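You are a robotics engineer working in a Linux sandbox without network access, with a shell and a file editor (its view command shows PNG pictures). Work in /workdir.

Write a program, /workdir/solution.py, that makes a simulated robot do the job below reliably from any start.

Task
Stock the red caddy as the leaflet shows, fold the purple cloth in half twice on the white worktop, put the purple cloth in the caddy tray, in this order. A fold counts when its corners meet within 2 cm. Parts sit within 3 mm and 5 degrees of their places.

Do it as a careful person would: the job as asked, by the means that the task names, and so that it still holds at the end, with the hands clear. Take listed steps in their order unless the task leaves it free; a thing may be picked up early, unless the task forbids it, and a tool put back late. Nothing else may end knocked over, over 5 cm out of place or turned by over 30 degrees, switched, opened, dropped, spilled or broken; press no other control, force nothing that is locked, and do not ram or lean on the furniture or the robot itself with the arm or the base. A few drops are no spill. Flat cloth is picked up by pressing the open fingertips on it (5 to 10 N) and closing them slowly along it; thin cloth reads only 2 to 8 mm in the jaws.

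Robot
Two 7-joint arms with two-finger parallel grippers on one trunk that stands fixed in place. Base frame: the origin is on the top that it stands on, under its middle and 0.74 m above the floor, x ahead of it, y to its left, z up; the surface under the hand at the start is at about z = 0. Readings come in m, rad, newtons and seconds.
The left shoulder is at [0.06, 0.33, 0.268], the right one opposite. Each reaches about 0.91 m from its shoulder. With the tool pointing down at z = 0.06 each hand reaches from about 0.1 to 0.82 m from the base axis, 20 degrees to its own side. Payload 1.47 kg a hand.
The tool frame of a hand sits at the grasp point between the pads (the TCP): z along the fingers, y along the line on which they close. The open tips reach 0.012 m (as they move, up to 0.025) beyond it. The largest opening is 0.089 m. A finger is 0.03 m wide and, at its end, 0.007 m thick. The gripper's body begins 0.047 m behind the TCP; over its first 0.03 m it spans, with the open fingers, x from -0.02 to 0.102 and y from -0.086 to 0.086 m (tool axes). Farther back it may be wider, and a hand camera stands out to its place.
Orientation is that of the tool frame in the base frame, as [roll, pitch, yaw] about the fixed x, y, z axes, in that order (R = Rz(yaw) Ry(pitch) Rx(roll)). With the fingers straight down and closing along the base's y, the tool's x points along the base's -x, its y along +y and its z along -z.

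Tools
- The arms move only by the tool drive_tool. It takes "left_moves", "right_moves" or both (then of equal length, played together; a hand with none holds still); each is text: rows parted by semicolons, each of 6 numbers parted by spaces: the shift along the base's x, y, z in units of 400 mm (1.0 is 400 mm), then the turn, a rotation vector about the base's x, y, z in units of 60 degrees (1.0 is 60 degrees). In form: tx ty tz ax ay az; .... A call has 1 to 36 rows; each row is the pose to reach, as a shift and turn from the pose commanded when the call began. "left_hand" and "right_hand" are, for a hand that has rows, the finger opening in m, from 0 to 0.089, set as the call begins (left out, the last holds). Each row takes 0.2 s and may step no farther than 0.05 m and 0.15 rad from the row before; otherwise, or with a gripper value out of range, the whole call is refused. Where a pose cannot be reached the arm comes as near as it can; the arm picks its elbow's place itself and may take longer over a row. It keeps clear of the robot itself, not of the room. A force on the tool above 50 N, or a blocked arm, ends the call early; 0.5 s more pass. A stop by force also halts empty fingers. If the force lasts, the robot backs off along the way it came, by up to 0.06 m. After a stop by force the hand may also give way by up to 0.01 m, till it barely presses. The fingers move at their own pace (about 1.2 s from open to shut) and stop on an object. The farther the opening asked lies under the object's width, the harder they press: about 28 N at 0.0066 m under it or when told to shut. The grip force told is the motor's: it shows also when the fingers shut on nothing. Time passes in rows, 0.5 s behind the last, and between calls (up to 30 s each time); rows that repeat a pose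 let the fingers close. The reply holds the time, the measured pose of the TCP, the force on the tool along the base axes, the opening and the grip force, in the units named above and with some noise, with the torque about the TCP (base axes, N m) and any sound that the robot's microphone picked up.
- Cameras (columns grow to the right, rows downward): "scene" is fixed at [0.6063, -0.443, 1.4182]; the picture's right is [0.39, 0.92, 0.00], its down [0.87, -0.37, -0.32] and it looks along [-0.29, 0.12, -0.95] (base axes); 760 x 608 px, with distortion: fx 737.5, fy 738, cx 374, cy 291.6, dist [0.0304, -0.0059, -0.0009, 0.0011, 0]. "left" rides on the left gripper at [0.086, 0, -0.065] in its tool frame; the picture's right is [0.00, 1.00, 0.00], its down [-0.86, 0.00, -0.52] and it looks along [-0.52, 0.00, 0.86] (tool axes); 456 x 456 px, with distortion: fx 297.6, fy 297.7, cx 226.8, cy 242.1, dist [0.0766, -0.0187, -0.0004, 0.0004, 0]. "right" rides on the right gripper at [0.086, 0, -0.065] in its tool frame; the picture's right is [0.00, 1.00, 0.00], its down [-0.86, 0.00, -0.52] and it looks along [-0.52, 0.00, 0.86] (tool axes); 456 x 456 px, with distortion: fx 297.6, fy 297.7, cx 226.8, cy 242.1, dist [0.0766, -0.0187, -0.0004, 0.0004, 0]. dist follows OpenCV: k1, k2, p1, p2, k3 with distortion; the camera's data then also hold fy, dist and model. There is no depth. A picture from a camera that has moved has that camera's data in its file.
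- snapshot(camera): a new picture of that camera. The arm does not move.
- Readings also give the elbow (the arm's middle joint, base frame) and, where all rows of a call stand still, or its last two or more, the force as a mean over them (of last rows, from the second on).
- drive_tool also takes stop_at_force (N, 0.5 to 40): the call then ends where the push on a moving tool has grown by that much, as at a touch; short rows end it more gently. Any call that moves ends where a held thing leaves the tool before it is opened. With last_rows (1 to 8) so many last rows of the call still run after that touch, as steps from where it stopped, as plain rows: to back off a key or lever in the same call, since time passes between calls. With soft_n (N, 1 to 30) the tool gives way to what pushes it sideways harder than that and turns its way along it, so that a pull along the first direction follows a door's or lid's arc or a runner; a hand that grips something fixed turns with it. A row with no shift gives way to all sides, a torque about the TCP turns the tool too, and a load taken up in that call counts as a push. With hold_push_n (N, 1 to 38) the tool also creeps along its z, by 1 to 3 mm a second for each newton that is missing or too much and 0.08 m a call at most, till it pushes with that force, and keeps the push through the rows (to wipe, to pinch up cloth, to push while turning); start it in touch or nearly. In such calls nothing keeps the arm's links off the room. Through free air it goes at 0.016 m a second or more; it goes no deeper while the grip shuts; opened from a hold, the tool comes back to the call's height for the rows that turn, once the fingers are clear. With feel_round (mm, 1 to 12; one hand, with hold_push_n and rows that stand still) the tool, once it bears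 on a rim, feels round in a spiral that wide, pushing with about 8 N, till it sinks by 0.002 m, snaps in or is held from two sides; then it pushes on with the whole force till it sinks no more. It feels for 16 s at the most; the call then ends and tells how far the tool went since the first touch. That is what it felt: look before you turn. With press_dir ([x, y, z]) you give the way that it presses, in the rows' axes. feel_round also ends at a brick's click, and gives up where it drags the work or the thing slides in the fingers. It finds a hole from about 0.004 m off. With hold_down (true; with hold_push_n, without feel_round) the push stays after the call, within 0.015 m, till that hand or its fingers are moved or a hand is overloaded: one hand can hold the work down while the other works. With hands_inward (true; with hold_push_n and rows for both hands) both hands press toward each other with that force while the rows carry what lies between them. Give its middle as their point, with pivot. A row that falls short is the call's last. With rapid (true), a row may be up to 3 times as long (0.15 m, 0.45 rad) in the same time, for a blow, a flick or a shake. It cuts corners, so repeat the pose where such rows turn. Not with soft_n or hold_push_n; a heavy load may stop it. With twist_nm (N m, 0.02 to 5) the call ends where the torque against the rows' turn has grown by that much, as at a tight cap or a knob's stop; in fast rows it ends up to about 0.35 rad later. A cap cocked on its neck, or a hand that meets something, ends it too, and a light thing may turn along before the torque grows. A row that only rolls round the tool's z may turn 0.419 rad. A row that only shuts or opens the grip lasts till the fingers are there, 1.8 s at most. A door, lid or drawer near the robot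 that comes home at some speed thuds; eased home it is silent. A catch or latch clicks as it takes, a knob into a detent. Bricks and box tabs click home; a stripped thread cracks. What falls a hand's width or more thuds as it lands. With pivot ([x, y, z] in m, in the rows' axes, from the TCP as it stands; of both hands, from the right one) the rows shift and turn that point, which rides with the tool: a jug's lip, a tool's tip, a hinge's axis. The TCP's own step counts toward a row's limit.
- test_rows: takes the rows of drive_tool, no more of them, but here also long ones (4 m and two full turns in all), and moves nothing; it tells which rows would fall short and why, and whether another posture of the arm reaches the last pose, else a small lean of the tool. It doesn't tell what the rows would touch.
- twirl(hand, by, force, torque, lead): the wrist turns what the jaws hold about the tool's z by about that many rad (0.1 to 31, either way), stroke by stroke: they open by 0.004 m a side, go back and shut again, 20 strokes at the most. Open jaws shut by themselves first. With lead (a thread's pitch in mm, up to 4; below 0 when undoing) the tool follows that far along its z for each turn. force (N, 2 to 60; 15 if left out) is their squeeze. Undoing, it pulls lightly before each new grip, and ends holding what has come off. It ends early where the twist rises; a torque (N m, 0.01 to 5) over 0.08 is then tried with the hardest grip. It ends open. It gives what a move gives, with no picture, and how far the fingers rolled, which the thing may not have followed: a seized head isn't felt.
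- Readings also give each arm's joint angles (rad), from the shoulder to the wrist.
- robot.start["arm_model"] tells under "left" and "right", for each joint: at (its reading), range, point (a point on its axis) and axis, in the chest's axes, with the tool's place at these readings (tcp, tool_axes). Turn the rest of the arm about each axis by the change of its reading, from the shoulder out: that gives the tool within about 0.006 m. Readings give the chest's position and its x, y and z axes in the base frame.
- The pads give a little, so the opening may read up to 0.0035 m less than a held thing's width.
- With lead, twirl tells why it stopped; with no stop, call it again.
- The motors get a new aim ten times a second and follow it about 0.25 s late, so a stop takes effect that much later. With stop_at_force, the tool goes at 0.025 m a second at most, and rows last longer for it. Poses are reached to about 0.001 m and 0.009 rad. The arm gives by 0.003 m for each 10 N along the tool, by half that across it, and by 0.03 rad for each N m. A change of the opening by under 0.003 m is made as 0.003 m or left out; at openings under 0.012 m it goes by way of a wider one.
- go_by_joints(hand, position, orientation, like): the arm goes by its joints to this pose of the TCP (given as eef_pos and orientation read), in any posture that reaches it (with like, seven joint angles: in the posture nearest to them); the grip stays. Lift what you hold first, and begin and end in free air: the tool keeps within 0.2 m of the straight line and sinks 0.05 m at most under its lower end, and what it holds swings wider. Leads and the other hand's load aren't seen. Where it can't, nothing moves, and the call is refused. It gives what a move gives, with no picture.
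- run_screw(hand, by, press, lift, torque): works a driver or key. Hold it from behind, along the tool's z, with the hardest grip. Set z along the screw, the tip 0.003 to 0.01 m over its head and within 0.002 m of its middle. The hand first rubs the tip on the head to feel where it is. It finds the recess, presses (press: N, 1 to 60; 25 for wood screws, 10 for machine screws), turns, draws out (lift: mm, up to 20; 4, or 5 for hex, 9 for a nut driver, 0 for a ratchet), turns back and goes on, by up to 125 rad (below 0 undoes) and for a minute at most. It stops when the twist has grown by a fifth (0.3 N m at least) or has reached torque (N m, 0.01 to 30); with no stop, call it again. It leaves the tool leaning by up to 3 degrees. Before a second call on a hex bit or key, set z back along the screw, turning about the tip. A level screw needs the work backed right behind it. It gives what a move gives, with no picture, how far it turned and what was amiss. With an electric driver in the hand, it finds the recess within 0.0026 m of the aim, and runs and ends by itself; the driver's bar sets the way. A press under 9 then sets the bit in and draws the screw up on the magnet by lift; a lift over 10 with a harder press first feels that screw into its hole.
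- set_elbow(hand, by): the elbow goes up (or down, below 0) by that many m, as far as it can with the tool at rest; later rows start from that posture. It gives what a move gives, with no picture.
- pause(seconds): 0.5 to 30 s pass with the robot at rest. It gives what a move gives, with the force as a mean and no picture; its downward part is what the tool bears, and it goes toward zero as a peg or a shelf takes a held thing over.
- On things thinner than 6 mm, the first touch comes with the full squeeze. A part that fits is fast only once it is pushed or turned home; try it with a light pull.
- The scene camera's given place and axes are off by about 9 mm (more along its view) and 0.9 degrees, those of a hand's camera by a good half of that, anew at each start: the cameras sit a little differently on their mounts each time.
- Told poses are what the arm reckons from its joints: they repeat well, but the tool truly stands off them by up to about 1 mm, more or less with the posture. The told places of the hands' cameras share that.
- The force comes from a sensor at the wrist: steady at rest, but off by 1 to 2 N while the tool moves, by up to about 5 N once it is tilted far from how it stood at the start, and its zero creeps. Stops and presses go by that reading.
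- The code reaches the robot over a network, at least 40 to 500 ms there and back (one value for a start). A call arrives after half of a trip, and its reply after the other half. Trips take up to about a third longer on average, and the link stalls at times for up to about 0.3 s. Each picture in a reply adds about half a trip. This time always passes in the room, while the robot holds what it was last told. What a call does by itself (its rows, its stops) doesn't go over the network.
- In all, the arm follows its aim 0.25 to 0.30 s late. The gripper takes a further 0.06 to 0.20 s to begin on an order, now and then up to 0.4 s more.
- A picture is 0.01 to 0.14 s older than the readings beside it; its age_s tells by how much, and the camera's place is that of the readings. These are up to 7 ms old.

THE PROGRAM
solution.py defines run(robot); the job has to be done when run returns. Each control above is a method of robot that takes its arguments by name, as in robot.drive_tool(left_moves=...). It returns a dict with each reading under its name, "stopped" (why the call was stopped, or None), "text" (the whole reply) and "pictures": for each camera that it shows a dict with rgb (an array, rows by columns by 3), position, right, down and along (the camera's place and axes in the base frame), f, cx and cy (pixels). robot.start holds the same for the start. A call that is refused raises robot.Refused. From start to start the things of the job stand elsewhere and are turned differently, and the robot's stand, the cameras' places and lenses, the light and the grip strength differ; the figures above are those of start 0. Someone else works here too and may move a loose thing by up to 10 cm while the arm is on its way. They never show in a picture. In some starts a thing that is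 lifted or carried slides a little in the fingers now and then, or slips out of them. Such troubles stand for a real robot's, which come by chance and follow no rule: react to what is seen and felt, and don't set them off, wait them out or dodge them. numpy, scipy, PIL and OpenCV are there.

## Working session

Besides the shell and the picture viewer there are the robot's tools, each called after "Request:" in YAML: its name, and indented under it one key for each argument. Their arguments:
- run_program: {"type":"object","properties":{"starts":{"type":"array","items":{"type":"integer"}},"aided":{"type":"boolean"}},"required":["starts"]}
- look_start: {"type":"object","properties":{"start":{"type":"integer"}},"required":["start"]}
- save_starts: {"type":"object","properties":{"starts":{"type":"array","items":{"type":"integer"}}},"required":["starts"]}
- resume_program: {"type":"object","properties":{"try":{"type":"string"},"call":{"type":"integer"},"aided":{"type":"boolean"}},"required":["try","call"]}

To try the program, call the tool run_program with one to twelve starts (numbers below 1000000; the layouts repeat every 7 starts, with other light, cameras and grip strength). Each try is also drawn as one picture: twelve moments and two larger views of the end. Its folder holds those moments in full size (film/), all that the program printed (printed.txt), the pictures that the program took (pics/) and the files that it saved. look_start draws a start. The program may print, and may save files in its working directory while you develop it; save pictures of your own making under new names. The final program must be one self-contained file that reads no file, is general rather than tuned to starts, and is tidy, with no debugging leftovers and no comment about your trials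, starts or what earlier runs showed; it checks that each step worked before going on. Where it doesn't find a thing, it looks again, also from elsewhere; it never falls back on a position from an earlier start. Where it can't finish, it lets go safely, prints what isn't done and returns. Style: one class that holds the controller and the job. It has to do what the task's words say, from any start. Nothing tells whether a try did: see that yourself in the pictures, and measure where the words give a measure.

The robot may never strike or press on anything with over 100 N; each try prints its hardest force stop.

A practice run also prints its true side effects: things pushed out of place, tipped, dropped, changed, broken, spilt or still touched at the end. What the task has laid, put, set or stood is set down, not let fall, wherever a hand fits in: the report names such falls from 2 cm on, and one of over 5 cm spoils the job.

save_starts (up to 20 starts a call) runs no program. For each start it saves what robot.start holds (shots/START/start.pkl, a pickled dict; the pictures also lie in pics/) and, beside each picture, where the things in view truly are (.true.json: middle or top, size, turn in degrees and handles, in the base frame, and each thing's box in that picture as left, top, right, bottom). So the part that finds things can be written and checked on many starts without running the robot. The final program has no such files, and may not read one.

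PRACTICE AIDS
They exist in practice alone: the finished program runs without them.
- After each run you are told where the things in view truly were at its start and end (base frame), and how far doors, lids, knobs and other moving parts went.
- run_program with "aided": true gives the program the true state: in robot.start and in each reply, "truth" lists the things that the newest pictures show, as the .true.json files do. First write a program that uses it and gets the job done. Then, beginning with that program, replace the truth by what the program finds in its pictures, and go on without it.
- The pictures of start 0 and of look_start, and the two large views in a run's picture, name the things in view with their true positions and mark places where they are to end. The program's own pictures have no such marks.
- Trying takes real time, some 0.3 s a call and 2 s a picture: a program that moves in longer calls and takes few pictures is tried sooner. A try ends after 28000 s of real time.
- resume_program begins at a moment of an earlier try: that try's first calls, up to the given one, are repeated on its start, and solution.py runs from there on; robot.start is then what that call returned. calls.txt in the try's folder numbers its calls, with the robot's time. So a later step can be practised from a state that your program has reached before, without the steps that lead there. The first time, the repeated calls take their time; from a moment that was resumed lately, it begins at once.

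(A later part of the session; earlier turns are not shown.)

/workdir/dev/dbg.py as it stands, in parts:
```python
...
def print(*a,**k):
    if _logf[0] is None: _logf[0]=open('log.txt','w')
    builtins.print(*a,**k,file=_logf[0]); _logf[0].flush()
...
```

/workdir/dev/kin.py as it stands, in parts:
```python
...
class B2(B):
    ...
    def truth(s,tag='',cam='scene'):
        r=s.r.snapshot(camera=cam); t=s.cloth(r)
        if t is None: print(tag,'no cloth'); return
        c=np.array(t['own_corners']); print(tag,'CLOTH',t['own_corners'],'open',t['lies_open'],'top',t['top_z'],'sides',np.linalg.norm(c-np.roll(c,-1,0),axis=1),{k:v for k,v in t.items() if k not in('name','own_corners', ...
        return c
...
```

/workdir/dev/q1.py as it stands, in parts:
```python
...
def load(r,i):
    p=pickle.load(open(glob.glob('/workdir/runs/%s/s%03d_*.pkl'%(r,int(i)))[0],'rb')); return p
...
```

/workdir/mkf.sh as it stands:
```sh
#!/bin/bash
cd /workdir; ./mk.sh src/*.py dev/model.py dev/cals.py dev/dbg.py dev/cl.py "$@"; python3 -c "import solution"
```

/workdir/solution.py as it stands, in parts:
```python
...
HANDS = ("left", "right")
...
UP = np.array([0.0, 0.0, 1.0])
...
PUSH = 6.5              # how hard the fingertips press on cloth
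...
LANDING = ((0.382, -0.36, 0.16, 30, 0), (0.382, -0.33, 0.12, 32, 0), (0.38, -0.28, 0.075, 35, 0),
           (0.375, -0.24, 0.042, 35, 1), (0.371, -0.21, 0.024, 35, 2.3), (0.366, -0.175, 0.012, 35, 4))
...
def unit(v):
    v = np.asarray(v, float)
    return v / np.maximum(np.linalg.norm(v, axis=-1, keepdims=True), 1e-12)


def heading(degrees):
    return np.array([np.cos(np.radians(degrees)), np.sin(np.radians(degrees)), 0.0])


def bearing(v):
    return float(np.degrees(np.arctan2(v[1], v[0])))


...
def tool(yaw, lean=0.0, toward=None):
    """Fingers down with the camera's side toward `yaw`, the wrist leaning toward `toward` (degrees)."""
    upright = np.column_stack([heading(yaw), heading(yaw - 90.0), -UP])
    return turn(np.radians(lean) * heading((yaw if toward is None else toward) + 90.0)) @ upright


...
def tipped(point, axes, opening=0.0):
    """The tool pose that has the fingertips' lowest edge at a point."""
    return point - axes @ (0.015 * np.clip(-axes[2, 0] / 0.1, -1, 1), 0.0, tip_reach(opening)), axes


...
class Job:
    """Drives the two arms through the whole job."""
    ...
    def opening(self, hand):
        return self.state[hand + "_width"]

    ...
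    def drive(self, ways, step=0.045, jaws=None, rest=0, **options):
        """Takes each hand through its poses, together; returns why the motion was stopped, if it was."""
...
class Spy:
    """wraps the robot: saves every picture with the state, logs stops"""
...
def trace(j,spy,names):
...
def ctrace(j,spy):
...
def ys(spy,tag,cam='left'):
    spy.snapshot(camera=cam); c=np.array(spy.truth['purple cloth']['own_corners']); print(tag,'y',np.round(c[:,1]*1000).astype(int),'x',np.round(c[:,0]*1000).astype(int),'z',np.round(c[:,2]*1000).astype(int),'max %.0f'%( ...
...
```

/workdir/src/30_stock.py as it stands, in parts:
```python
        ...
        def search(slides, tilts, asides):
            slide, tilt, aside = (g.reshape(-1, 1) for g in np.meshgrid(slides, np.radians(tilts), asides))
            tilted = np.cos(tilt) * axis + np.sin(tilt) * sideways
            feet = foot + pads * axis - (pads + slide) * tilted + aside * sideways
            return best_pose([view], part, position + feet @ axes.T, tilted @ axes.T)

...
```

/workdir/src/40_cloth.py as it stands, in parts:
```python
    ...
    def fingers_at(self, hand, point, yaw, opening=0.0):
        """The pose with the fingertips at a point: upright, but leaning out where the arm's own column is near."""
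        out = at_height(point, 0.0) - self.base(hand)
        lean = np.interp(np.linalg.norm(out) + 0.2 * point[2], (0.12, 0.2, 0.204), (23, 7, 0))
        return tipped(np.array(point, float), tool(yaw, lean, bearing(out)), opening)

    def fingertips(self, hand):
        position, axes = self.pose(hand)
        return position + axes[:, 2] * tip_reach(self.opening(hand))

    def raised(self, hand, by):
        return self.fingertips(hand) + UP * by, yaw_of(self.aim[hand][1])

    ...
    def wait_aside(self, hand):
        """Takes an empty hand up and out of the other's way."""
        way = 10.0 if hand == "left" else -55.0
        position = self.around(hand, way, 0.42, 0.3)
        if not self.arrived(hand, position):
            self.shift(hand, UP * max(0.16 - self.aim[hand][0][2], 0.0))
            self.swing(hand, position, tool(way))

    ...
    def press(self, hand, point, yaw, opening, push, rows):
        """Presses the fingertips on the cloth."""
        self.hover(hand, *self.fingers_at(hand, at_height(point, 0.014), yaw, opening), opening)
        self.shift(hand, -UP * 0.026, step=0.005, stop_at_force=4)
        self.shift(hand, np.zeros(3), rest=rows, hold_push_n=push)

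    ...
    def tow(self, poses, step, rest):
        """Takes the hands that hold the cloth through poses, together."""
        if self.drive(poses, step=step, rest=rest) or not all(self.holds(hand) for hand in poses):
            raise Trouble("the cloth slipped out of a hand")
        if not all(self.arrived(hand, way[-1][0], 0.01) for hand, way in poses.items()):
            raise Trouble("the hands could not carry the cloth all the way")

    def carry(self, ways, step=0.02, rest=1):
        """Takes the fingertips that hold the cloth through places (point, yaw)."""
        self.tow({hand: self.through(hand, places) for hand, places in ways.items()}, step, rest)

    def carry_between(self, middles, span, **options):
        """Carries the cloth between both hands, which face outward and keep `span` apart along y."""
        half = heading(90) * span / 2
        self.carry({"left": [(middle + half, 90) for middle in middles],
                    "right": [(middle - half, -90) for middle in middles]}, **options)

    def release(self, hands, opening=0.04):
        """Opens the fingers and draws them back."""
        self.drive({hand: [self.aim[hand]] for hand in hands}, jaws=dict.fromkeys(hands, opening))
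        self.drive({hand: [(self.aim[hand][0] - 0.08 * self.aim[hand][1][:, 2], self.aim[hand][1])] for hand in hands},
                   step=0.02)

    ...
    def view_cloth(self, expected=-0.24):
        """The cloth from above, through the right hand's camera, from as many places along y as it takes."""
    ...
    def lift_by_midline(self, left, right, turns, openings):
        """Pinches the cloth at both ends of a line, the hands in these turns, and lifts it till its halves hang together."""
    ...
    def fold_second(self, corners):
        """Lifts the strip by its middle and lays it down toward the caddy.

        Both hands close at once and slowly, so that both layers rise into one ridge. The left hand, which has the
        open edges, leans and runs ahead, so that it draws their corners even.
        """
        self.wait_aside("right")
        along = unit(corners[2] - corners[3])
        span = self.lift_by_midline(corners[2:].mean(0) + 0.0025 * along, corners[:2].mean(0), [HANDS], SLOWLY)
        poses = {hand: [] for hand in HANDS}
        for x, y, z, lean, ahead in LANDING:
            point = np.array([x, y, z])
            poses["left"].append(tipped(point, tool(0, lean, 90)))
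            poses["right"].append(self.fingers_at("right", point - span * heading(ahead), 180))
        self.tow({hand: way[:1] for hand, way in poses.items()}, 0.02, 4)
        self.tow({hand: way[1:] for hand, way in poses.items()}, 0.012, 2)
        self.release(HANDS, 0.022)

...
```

```bash
cd /workdir; for d in runs/07[5-9]_* runs/08[0134]_*; do echo "== $d $(grep -h -E '^(DY|LIFT|N=|N =|INSET|SLOWLY=)' $d/solution.py 2>/dev/null | tr '\n' ' ' | cut -c1-200)"; cut -c1-150 $d/log.txt | grep -v "^   [lr] w" | tail -9; done | head -110; cat dev/p22.py; ls runs/081_start96
```

```text
== runs/075_start96 N=96; LEAN=5; OPEN=0.03; OUT=0.003; C=-0.017; PUSHL=6.5; KEEP=1; ROPEN=0.035; AH=0.0; ZEND=0.008 
[437 s0] strip [[392, -396, 1], [393, -82, 6], [392, -76, 11], [396, -389, 2]] open 0.5 top 0.011
left w 0.0027 [ 0.3731 -0.2526  0.0025]
[460 s2] bitten [[393, -390, 1], [396, -87, 5], [396, -80, 9], [398, -383, 2]] open 0.48 top 0.013
  REFUSED go_by_joints it found no way there; nothing moved
== runs/076_start96 N=96; LEAN=7; OPEN=0.027; OUT=0.003; C=-0.017; PUSHL=6.5; KEEP=1; ROPEN=0.03; RIN=0.008; AH=0.0; ZEND=0.008 
[437 s0] strip [[392, -396, 1], [393, -82, 6], [392, -76, 11], [396, -389, 2]] open 0.5 top 0.011
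right w 0.0049 [ 0.2478 -0.2319  0.0016]
left w 0.0061 [ 0.3758 -0.2526  0.0025]
[478 s2] bitten [[379, -393, 1], [381, -85, 6], [381, -80, 10], [383, -386, 2]] open 0.47 top 0.02
hang w 1.9 4.6 y [-264 -198 -231 -272] x [323 332 385 397] z [ 1  4 37 66] max 116
  [485.0] lifted drive_tool left [ 0.3764 -0.2794  0.1927] w 0.0019 F [0.4, 0.4, 0.0] q [ 1.06  1.13 -0.02  0.39  0.12  1.68  2.61] SHORT 
  [485.0] lifted drive_tool right [ 0.2465 -0.2685  0.1961] w 0.0046 F [0.2, 1.0, -0.1] q [ 0.46 -1.07 -0.13  2.89 -0.11  1.32 -2.69] SHORT 
      ['left hand out of reach, approached as far as the arm can: row 2 (row 2: the arm is stretched; short by 0.008 m and 0.0 rad)']
== runs/077_start96 N=96; DY=0.001; STOW=0; SLOWLY=(0.062,0.057,0.051,0.044,0.036,0.028,0.02,0.012) 
[437 s0] strip [[392, -396, 1], [393, -82, 6], [392, -76, 11], [396, -389, 2]] open 0.5 top 0.011
     pinch left [ 385 -236    3] yaw -1 w 4.6 right [ 253 -231    2] yaw 179 w 4.6
     tow w 4.6 4.6 y [-242 -234 -231 -239] x [380 390 393 391] z [19 35 35 36] max 23
     tow w 4.6 4.6 y [-370 -364 -360 -369] x [378 385 387 392] z [12 26 24 32] max 24
     tow w 4.9 4.6 y [-319 -302 -294 -303] x [380 383 388 389] z [4 1 1 5] max 26
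[498 s3] fold_second  -> None
[508 s4] view [[380,-319,4],[383,-302,1],[388,-294,1],[389,-303,6]] sides [157 159 174 162] stray 9 gaps [ 8  9 26]
real 168.0231068134308
== runs/078_start96 N=96; DY=0.001; PUSH=10; SLOWLY=(0.0415,0.038,0.033,0.027,0.02,0.012) 
[437 s0] strip [[392, -396, 1], [393, -82, 6], [392, -76, 11], [396, -389, 2]] open 0.5 top 0.011
     pinch left [ 388 -237    3] yaw -1 w 2.7 right [ 255 -231    1] yaw 179 w 4.9
     tow w 2.7 4.6 y [-268 -212 -236 -238] x [344 340 388 392] z [ 1  5 19 20] max 60
     tow w 2.7 4.6 y [-317 -304 -343 -364] x [339 320 380 388] z [ 1  8  8 14] max 91
     tow w 2.7 4.6 y [-315 -290 -306 -312] x [321 307 365 384] z [1 3 3 1] max 80
[497 s3] fold_second  -> None
[506 s4] view [[322,-315,1],[307,-291,3],[367,-307,4],[385,-315,1]] sides [159 162 158 183] stray 20 gaps [20 28 82]
real 222.13248705863953
== runs/079_start96 N=96 
[437 s0] strip [[392, -396, 1], [393, -82, 6], [392, -76, 11], [396, -389, 2]] open 0.5 top 0.011
     pinch right [ 254 -231    1] yaw 179 w 3.4
leg0 y [-292 -172 -160 -293] x [306 329 328 313] z [1 4 6 2] max 134
leg1 y [-472 -464 -459 -481] x [321 328 329 328] z [53 60 58 58] max 22
leg2 y [-442 -417 -405 -444] x [326 338 333 336] z [1 1 1 1] max 39
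leg3 y [-367 -352 -336 -361] x [343 347 338 351] z [11  1  1 12] max 33
free y [-367 -352 -336 -361] x [343 347 338 351] z [12  1  1 12] max 33
[488 s6] view [[343,-367,12],[347,-352,1],[338,-336,1],[351,-361,12]] sides [160 157 160 160] stray 4 gaps [10 15 33]
real 172.13730812072754
== runs/080_start96 N=96; INSET=0.013; OPENS=(0.0415,) 
[437 s0] strip [[392, -396, 1], [393, -82, 6], [392, -76, 11], [396, -389, 2]] open 0.5 top 0.011
     pinch right [ 254 -231    2] yaw -1 w 3.4
leg0 y [-558 -545 -542 -548] x [427 420 410 431] z [-109 -102 -102 -104] max 24
leg1 y [-529 -516 -515 -519] x [432 425 420 432] z [-98 -92 -93 -91] max 19
  [472.0] leg1 drive_tool right [ 0.1894 -0.5417  0.0335] w 0.003 F [0.0, -0.4, 0.3] q [-0.27 -0.54 -1.41  3.01 -2.92  0.16  0.34] SHORT 
      ["right hand out of reach, approached as far as the arm can: row 13 (row 13: the arm would meet the robot's body; short by 0.009 m and 0.017 rad
== runs/081_start96 INSET, OFFSET, TWIST, OPENS = 0.013, 0.0, 0.0, (0.0415,) N=96; STOW=1; OFFSET=-0.005; OPENS=(0.052,) 
[437 s0] strip [[392, -396, 1], [393, -82, 6], [392, -76, 11], [396, -389, 2]] open 0.5 top 0.011
     pinch right [ 253 -236    2] yaw -1 w 3.4
     tow w 3.0 y [-236 -206 -203 -200] x [443 424 420 461] z [-101 -105 -105  -92] max 43
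     tow w 3.0 y [-234 -206 -199 -190] x [377 384 386 373] z [7 4 1 7] max 44
[470 s2] fold_second  -> None
[473 s3] view [[378,-234,7],[384,-206,4],[386,-199,1],[374,-190,7]] sides [159 156 182 173] stray 14 gaps [ 8 16 44]
== runs/083_start96 N=96; DY=0.001; LIN=0.013; RIN=0.013; RSLOW=(0.0415,); UPFIRST=0; LIFT=0.02; FWD=0; LAND=0 
[437 s0] strip [[392, -396, 1], [393, -82, 6], [392, -76, 11], [396, -389, 2]] open 0.5 top 0.011
     pinch right [ 253 -232    1] yaw 179 w 3.4
right shut w 39.5 3.4 y [-395  -85  -79 -388] x [379 381 378 383] z [ 1  7 11  2] max 316
right up w 39.5 3.0 y [-394  -84  -78 -388] x [378 381 380 382] z [ 1  6 11  2] max 316
close w 33.4 3.0 y [-394  -87  -81 -387] x [378 385 385 382] z [ 1  6 10  2] max 313
close w 20.9 3.0 y [-388  -95  -88 -381] x [383 394 392 387] z [ 1  6 11  2] max 300
close w 3.4 3.0 y [-383  -99  -93 -376] x [388 399 398 392] z [ 1  6 10  2] max 290
hang w 2.7 3.0 y [-246 -230 -227 -233] x [364 342 386 392] z [ 1  2 21 23] max 54
real 156.97385787963867
== runs/084_start96 N=96; DY=0.001; LIN=0.02; RIN=0.01; RSLOW=(0.0415,); UPFIRST=1; LIFT=0.05; FWD=0.012; LAND=0 
     pinch right [ 250 -231    1] yaw 179 w 2.3
right shut w 39.5 2.3 y [-395  -86  -80 -389] x [372 380 378 377] z [ 1  7 11  2] max 315
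right up w 39.5 2.3 y [-395  -87  -81 -389] x [365 376 374 369] z [ 1  7 11  2] max 314
left down w 39.9 2.3 y [-395  -88  -82 -389] x [365 376 374 369] z [ 1  7 11  2] max 313
close w 33.8 2.3 y [-394  -90  -84 -387] x [366 377 375 370] z [ 1  6 10  2] max 310
close w 20.1 2.3 y [-388  -96  -91 -381] x [371 380 380 375] z [ 1  6 10  2] max 297
close w 4.2 2.3 y [-386  -99  -94 -377] x [374 383 382 379] z [ 1  6 11  2] max 292
hang w 2.3 2.3 y [-293 -192 -230 -253] x [319 314 383 386] z [ 2  7 20 21] max 101
real 152.40838432312012
N=96; DY=0.001; LIN=0.02; RIN=0.01; RSLOW=(0.0415,); UPFIRST=1; LIFT=0.05; FWD=0.012; LAND=0
calls.txt
film
film.png
log.txt
pics
printed.txt
s000_right.pkl
s001_right.pkl
s002_right.pkl
s003_right.pkl
solution.py
```

```bash
cd /workdir; for d in runs/070_start{68,70,72} runs/073_start{82,83,84,85} runs/074_start{92,93,94,95,97}; do python3 - $d <<'E'
import sys,re
d=sys.argv[1]; L=open(d+'/log.txt').read().split('\n')
for i,l in enumerate(L):
    if re.match(r'\s+pinch left .* right ',l):
        prev=[x for x in L[:i] if '] view' in x]; nxt=[x for x in L[i:] if '] view' in x]; tw=[x for x in L[i:i+3] if 'tow w' in x]
        g=lambda s:eval(re.search(r'view (\[\[.*?\]\])',s).group(1))
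        a,b=g(prev[-1]),g(nxt[0])
        m=re.search(r'left \[ *(\d+) +(-\d+) +(\d+)\] yaw \S+ w (\S+) right \[ *(\d+) +(-\d+) +(\d+)\] yaw \S+ w (\S+)',l)
        print(d[-2:],'y0',[p[1] for p in a],'L',m.group(2),m.group(4),'R',m.group(6),'hang z',re.search(r'z \[.*?\]',tw[0]).group(0),'end y',[p[1] for p in b],'x',[p[0] for p in b],re.search(r'gaps.*',nxt[0]).group(0), re.search(r'gaps.*',nxt[1]).group(0) if len(nxt)>1 else '')
        break
E
done; grep -h "\[[0-9]* s[0-9]*\] view" runs/08[78]*/log.txt | grep -E "sides \[31. 15. 31. 15.\]" | cut -c1-90 | head -20
```

```text
68 y0 [-395, -82, -79, -391] L -237 4.9 R -230 hang z z [17 21 23 20] end y [-322, -319, -309, -319] x [387, 381, 386, 388] gaps [ 4  9 14] gaps [ 2  9 12]
70 y0 [-389, -78, -72, -385] L -235 4.4 R -228 hang z z [19 23 25 35] end y [-316, -315, -308, -300] x [397, 388, 392, 404] gaps [ 8 11 22] 
72 y0 [-394, -83, -79, -387] L -237 4.6 R -230 hang z z [16 21 22 22] end y [-321, -316, -309, -316] x [389, 383, 388, 389] gaps [ 5  9 13] gaps [ 5  7 11]
82 y0 [-396, -84, -79, -391] L -238 3.9 R -232 hang z z [16 21 22 20] end y [-321, -317, -307, -315] x [389, 382, 387, 391] gaps [ 6 10 15] gaps [ 4  7 15]
83 y0 [-395, -84, -79, -391] L -237 3.2 R -230 hang z z [19 24 24 26] end y [-322, -316, -307, -319] x [386, 381, 386, 382] gaps [ 5  7 16] gaps [ 3  8 10]
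84 y0 [-393, -82, -78, -388] L -237 4.9 R -231 hang z z [17 21 21 21] end y [-320, -317, -309, -315] x [388, 380, 385, 388] gaps [ 5  9 13] gaps [ 4  9 11]
85 y0 [-395, -83, -77, -390] L -238 4.4 R -230 hang z z [18 22 24 33] end y [-319, -317, -308, -303] x [391, 381, 385, 399] gaps [10 12 23] gaps [ 99  99 281]
92 y0 [-395, -82, -81, -391] L -238 3.7 R -230 hang z z [17 21 24 27] end y [-322, -327, -306, -313] x [390, 366, 383, 393] gaps [10 12 30] gaps [ 65  81 244]
93 y0 [-394, -83, -77, -390] L -238 6.7 R -230 hang z z [18 22 23 27] end y [-318, -315, -309, -307] x [393, 386, 391, 398] gaps [ 8  9 16] gaps [ 6  9 19]
94 y0 [-394, -81, -77, -391] L -237 4.4 R -231 hang z z [16 20 22 20] end y [-320, -318, -306, -314] x [394, 384, 390, 395] gaps [ 6 11 15] gaps [ 4  9 14]
95 y0 [-397, -86, -83, -394] L -239 4.9 R -231 hang z z [17 22 24 20] end y [-322, -316, -307, -318] x [389, 383, 388, 390] gaps [ 4 10 17] gaps [ 4  7 15]
97 y0 [-389, -80, -80, -385] L -237 6.9 R -230 hang z z [20 24 26 31] end y [-315, -312, -304, -304] x [392, 382, 387, 396] gaps [ 9 12 21] gaps [ 9 10 22]
[483 s50] view [[396,-391,1],[396,-81,5],[399,-78,10],[398,-386,3]] sides [315 157 313 157
[438 s37] view [[392,-395,1],[400,-84,5],[401,-78,7],[396,-390,2]] sides [313 157 315 159]
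[432 s36] view [[394,-394,2],[396,-81,4],[399,-79,6],[395,-390,2]] sides [312 158 314 159]
[410 s36] view [[394,-393,2],[398,-83,5],[401,-79,6],[395,-390,3]] sides [313 157 312 159]
[549 s59] view [[395,-393,2],[397,-82,6],[398,-76,8],[396,-389,3]] sides [313 157 316 158]
[446 s37] view [[392,-394,1],[399,-84,6],[400,-78,7],[396,-388,2]] sides [313 158 315 158]
[408 s37] view [[392,-395,1],[399,-84,5],[400,-80,7],[392,-391,3]] sides [313 154 315 158]
```

```bash
cd /workdir; grep -h -o "STOCKED [0-9.]* real [0-9]*" runs/088_*/log.txt | tr '\n' ';'; echo; for s in 83 84; do grep -h -o -e "STOCKED [0-9.]* real [0-9]*" -e "^real.*" runs/073_start$s/log.txt; done; sed -n '/STOCKED/,$p' runs/088_start129/log.txt | head -32 | cut -c1-170; head -5 runs/088_start129/calls.txt; cat dev/addcals.sh; cat runs/088_start122/log.txt | sed -n '1,/STOCKED/p' | cut -c1-140
```

```text
STOCKED 363.8 real 391;STOCKED 237.9 real 283;STOCKED 299.6 real 329;STOCKED 264.2 real 306;STOCKED 308.9 real 367;STOCKED 258.7 real 271;STOCKED 248.2 real 284;STOCKED 235.1 real 290;STOCKED 286.1 real 283;STOCKED 379.8 real 400;STOCKED 266.9 real 265;STOCKED 239.5 real 267;
STOCKED 283.8 real 356
real 1099
STOCKED 246.5 real 268
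real 1060
STOCKED 235.1 real 290 {'left': [[161.0, 152.0, 138.0], [-0.00045, -0.00205, 0.00195, 0.0012, -0.002, -0.00081], [0.10625, 0.09468, 0.04236]], 'right': [[200.0, 186.0, 17
[243 s29] view [[198,-319,1],[143,-220,1],[334,-243,1],[223,-389,2]] sides [113 207 226 182] stray 24 gaps [ 74 113 192]
     tip left [ 0.333 -0.241] @-59 [34 21] corner 2 at 2 mm
     pinch left [ 346 -238    0] yaw -9 w 1.9
[275 s31] view [[195,-317,1],[144,-236,1],[333,-123,48],[334,-393,2]] sides [312 294 110 239] stray 35 gaps [ 96 158 274]
     tip right [ 0.332 -0.392] @-67 [31 27] corner 3 at 2 mm
     pinch right [ 325 -375    1] yaw -62 w 2.4
[302 s32] stretch  -> 0.2710
[316 s34] lay_out  -> True
[316 s34] next_step view found -> laid
[324 s35] view [[188,-401,1],[178,-93,1],[411,-80,-71],[422,-382,-87]] sides [313 239 307 229] stray 6 gaps [244 251 397]
     pinch right [ 345 -376    1] yaw -87 w 2.9
     pinch left [333 -95   1] yaw 93 w 2.4
[401 s35] fold_first  -> None
[401 s35] next_step view laid -> strip
[410 s36] view [[394,-393,2],[398,-83,5],[401,-79,6],[395,-390,3]] sides [313 157 312 159] stray 3 gaps [  3   5 314]
     pinch left [ 386 -234    3] yaw -0 w 2.9 right [ 255 -231    2] yaw 180 w 3.6
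[462 s36] fold_second  -> None
[462 s36] next_step view strip -> square
[470 s37] view [[316,-355,9],[315,-297,1],[380,-312,4],[379,-318,7]] sides [147 157 204 191] stray 35 gaps [ 7 59 77]
     tip left [ 0.373 -0.16 ] @50 [32 29] corner 1 at 149 mm
     tip right [ 0.373 -0.16 ] @50 [32 29] corner 1 at 149 mm
     pinch right [ 363 -178    2] yaw 48 w 2.4
[500 s38] lay_alone right -> None
[500 s38] next_step view square -> heap
[506 s40] view [[282,-365,1],[215,-325,7],[437,-497,-14],[316,-550,4]] sides [170 333 208 227] stray 27 gaps [ 78 133 282]
     tip left [ 0.281 -0.333] @64 [45 45] corner 0 at 32 mm
     tip right [ 0.331 -0.342] @69 [38 32] corner 0 at 54 mm
     pinch right [ 327 -358    3] yaw 72 w 2.9
[538 s41] lay_alone right -> None
[538 s41] next_step view heap -> heap
[545 s43] view [[398,-582,1],[328,-478,11],[396,-550,1],[311,-340,1]] sides [135 231 333 130] stray 15 gaps [ 32 100 257]
1 2.6 s go_by_joints
2 6.6 s go_by_joints
3 6.7 s snapshot
4 6.8 s snapshot
5 8.7 s go_by_joints
#!/bin/bash
cd /workdir; for d in "$@"; do n=${d##*start}; l=$(grep STOCKED $d/log.txt | head -1 | sed -e 's/^STOCKED [^{]*//'); [ -n "$l" ] && echo "CALS[$n]=$l" >> dev/cals.py; done
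KIND ('lay_out', 2, 'left')
[60 s15] measure_held cleaner can view -> True
[67 s15] lower_into_socket cleaner can -> True
[98 s18] measure_held dye can view -> True
[105 s18] lower_into_socket dye can -> True
[135 s21] measure_held developer can view -> True
[143 s21] lower_into_socket developer can -> True
[175 s24] measure_held lamp view -> True
[182 s24] lower_into_socket lamp -> True
  [202.0]  drive_tool right [ 0.3171 -0.4438  0.1271] w 0.0156 F [-0.4, -0.6, -0.6] q [-0.31 -0.52 -0.12  2.83 -0.08  0.83  0.24]  stopped i
Trying again: stopped in row 5 (right hand): the held thing left the tool; the commanded pose is now the measured one
[213 s27] measure_held crayon view -> False
[218 s27] set_in_tray crayon -> None
[270 s42] measure_held crayon view -> True
[276 s42] set_in_tray crayon -> None
[296 s46] measure_held crayon view -> False
[302 s46] set_in_tray crayon -> None
[302 s46] stand_up crayon -> None
[317 s48] measure_held crayon view -> True
[335 s50] measure_held crayon view -> True
[342 s50] lower_into_socket crayon -> True
  [351.0]  drive_tool right [0.2034 0.1863 0.1747] w 0.0887 F [-0.5, -0.4, 0.0] q [ 1.27  0.29  0.05  1.83 -0.06  1.06 -1.  ] SHORT 
      ['right hand out of reach, approached as far as the arm can: row 19 (row 19: the arm would meet the other arm; short by 0.003 m and 0.
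Trying again: the right hand could not get to its place
  [354.6]  drive_tool right [0.2033 0.1863 0.1746] w 0.0541 F [-0.5, -0.4, -0.1] q [ 1.27  0.29  0.05  1.83 -0.06  1.06 -1.  ] SHORT 
      ['right hand out of reach, approached as far as the arm can: row 1 (row 1: the arm would meet the other arm; short by 0.02 m and 0.0 r
  [355.4]  drive_tool right [0.2033 0.1863 0.1746] w 0.0541 F [-0.5, -0.5, 0.0] q [ 1.27  0.29  0.05  1.83 -0.06  1.06 -1.  ] SHORT 
      ['right hand out of reach, approached as far as the arm can: row 1 (row 1: the arm would meet the other arm; short by 0.023 m and 0.0 
STOCKED 363.8 real 391 {'left': [[217.0, 199.0, 183.0], [-0.00111, 0.00061, -0.00813, -0.00287, -0.00019, 0.00046], [0.108, 0.095, 0.0]], 'r
```

```bash
cd /workdir; pip list 2>/dev/null | grep -i -E "mujoco|bullet|torch|jax|numba|taichi"; python3 - <<'E'
import pickle,numpy as np,cv2
ims=[]
for f in ['runs/088_start129/s030_left.pkl','runs/088_start129/s032_right.pkl','runs/088_start129/s033_left.pkl','runs/088_start129/s038_right.pkl']:
    p=pickle.load(open(f,'rb')); im=np.asarray(p['rgb']).astype(np.float32)
    im=np.clip((im-30)*1.6,0,255).astype(np.uint8)
    ims.append(cv2.resize(im,None,fx=1.5,fy=1.5,interpolation=cv2.INTER_CUBIC))
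cv2.imwrite('v/a.png',np.vstack([np.hstack(ims[:2]),np.hstack(ims[2:])])[...,::-1])
E
```

```text
(no output)
```

View /workdir/v/a.png

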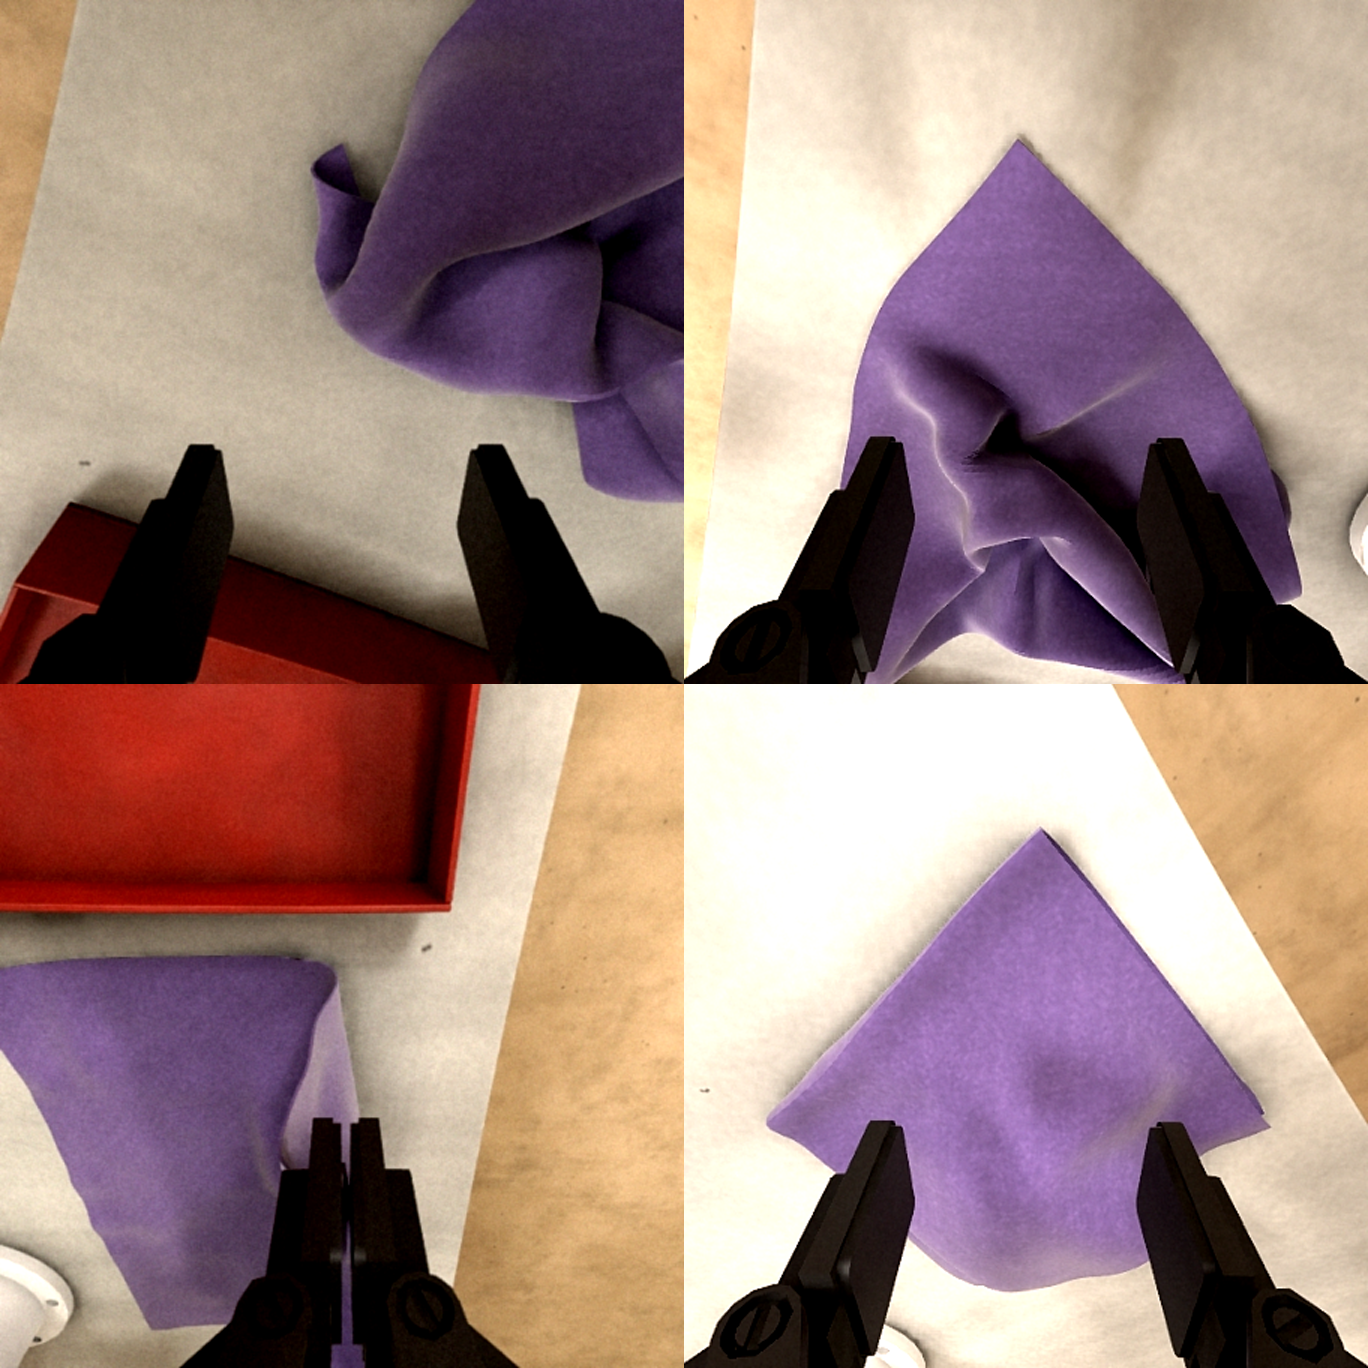

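```bash
cd /workdir; sed -i 's/span = self.lift_by_midline(corners\[2:\].mean(0) + 0.0025 \* along, corners\[:2\].mean(0), \[HANDS\], SLOWLY)/span = self.lift_by_midline(corners[2:].mean(0), corners[:2].mean(0), [HANDS], SLOWLY)/; /along = unit(corners\[2\] - corners\[3\])/d' src/40_cloth.py
cat > dev/f6.py <<'E'
import os,re
class Done(Exception): pass
def schedule(w):
    out=[w,w-0.0035]
    while out[-1]>0.0195: out.append(out[-1]-min(0.005+0.001*len(out),0.008))
    return [x for x in out if x>0.015]+[0.012]
def run(robot):
    n=int(re.search(r'start(\d+)',os.getcwd()).group(1)); P=dict(w=0.0415,dy=0.0,lat=0.0,rw=None,rdy=0.0,inset=0.013,push=PUSH,lean=35); P.update(KINDS[n])
    spy=Spy(robot); j=Job(spy); spy.limit=1500; print('KIND',KINDS[n])
    ctrace(j,spy); trace(j,spy,['measure_held','lower_into_socket','set_in_tray','stand_up'])
    st=j.stock
    def st2(): st(); print('STOCKED',spy.last['time_s'],'real %.0f'%(time.time()-spy.t0),{h:[np.round(j.white[h],1).tolist(),np.round(j.mount[h],5).tolist(),np.round(j.caddy,5).tolist()] for h in HANDS})
    j.stock=st2
    def sh(tag): spy.tag=tag; ys(spy,'F2 '+tag+' w %.1f %.1f'%(j.opening('left')*1000,j.opening('right')*1000))
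    def fold_first(hem,beyond,extra):
        half = np.linalg.norm(hem[0] - hem[1]) / 2 + extra
        span = j.lift_by_midline(*(hem + half * unit(beyond - hem)), [["right"], ["left"]], [0.04])
        y,lat=-0.235,P['lat']
        j.carry_between([(0.435,y+lat,j.fingertips('left')[2]),(0.435,y+lat,0.097)],span,rest=2)
        j.carry_between([(0.39,y+lat*0.85,0.057),(0.33,y+lat*0.55,0.022),(0.25,y,0.005)],span,step=0.012,rest=2)
        j.release(HANDS)
    j.fold_first=fold_first
    def fold_second(c):
        j.wait_aside('right')
        t=np.array(spy.truth['purple cloth']['own_corners']); print('F2 strip y',np.round(t[:,1]*1000,1),'x',np.round(t[:,0]*1000).astype(int),'seen',np.round(c[[3,2,0,1],1]*1000,1))
        along=unit(c[2]-c[3]); left=c[2:].mean(0)+P['dy']*along; right=c[:2].mean(0)+P['rdy']*along; way=unit(left-right)
        grips={'left':(left-P['inset']*way,bearing(way)),'right':(right+0.013*way,bearing(-way))}
        ws={'left':P.get('ws') or schedule(P['w']),'right':P.get('rws') or schedule(P['rw'] or P['w'])}
        k=max(map(len,ws.values())); ws={h:[w[0]]*(k-len(w))+list(w)+[0.0] for h,w in ws.items()}
        for h,(p,yaw) in grips.items(): j.press(h,p,yaw,ws[h][0],P['push'],3)
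        print('F2 pressed',*['%s %s w %.1f'%(h,np.round(j.fingertips(h)*1000,1),j.opening(h)*1000) for h in HANDS])
        for i in range(1,k+1):
            j.drive({h:[j.aim[h]] for h in HANDS},jaws={h:ws[h][i] for h in HANDS},rest=0 if i<k else 5,hold_push_n=P['push'])
        sh('shut')
        j.carry({h:[j.raised(h,0.166)] for h in HANDS},0.018,rest=2); sh('hang'); span=j.span()
        poses={h:[] for h in HANDS}
        for x,y,z,lean,ahead in P.get('landing',LANDING):
            point=np.array([x,y,z]); poses['left'].append(tipped(point,tool(0,lean,90))); poses['right'].append(j.fingers_at('right',point-span*heading(ahead),180))
        j.tow({h:w[:1] for h,w in poses.items()},0.02,4)
        j.tow({h:w[1:] for h,w in poses.items()},0.012,2)
        j.release(HANDS,0.022); j.wait_aside('left'); j.view_cloth(); ys(spy,'F2 end','right'); raise Done
    j.fold_second=fold_second
    sp=j.spread; cnt=[0]
    def sp2(*a):
        cnt[0]+=1
        if cnt[0]>1: print('LOST'); raise Done
        return sp(*a)
    j.spread=sp2
    try: j.run()
    except Done: pass
    except TimeoutError as e: print('GAVE UP',e)
    except Exception:
        import traceback; print('CRASH',traceback.format_exc())
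    print('real %.0f'%(time.time()-spy.t0))
E
cat > dev/p6.py <<'E'
KINDS={134:dict(w=0.045,dy=0.001),135:dict(w=0.049,dy=0.0025),136:dict(w=0.052,dy=0.0,lat=0.05),137:dict(w=0.060,dy=-0.003,lat=0.05),
138:dict(w=0.070,dy=-0.002),139:dict(w=0.076,dy=-0.002,rw=0.06),140:dict(w=0.076,dy=0.0,lat=-0.05),141:dict(w=0.085,dy=0.0),
142:dict(w=0.085,dy=-0.003,rw=0.06),143:dict(w=0.0415,dy=0.0,lat=0.08),144:dict(w=0.045,dy=0.001,inset=0.005),145:dict(w=0.045,dy=0.001,inset=0.022)}
E
cat > dev/f6s.sh <<'E'
#!/bin/bash
for d in "$@"; do echo "== $(basename $d) $(grep KIND $d/log.txt | tr -d "' ") $(grep -o 'STOCKED [0-9]*' $d/log.txt) $(grep -c 'Trying' $d/log.txt)x $(tail -1 $d/log.txt)"; grep -e "^F2" -e LOST -e CRASH -e "^Trying" -e "Giving" $d/log.txt | grep -v "${X:-zzz}" | cut -c1-130 | sed 's/^F2 /  /'; done
E
chmod +x dev/f6s.sh; ./mkf.sh dev/p6.py dev/f6.py; python3 -c "
import solution as s; 
for w in (0.0415,0.06,0.085): print([round(x,4) for x in s.schedule(w)])"
```

```text
[0.0415, 0.038, 0.031, 0.023, 0.012]
[0.06, 0.0565, 0.0495, 0.0415, 0.0335, 0.0255, 0.0175, 0.012]
[0.085, 0.0815, 0.0745, 0.0665, 0.0585, 0.0505, 0.0425, 0.0345, 0.0265, 0.0185, 0.012]
```

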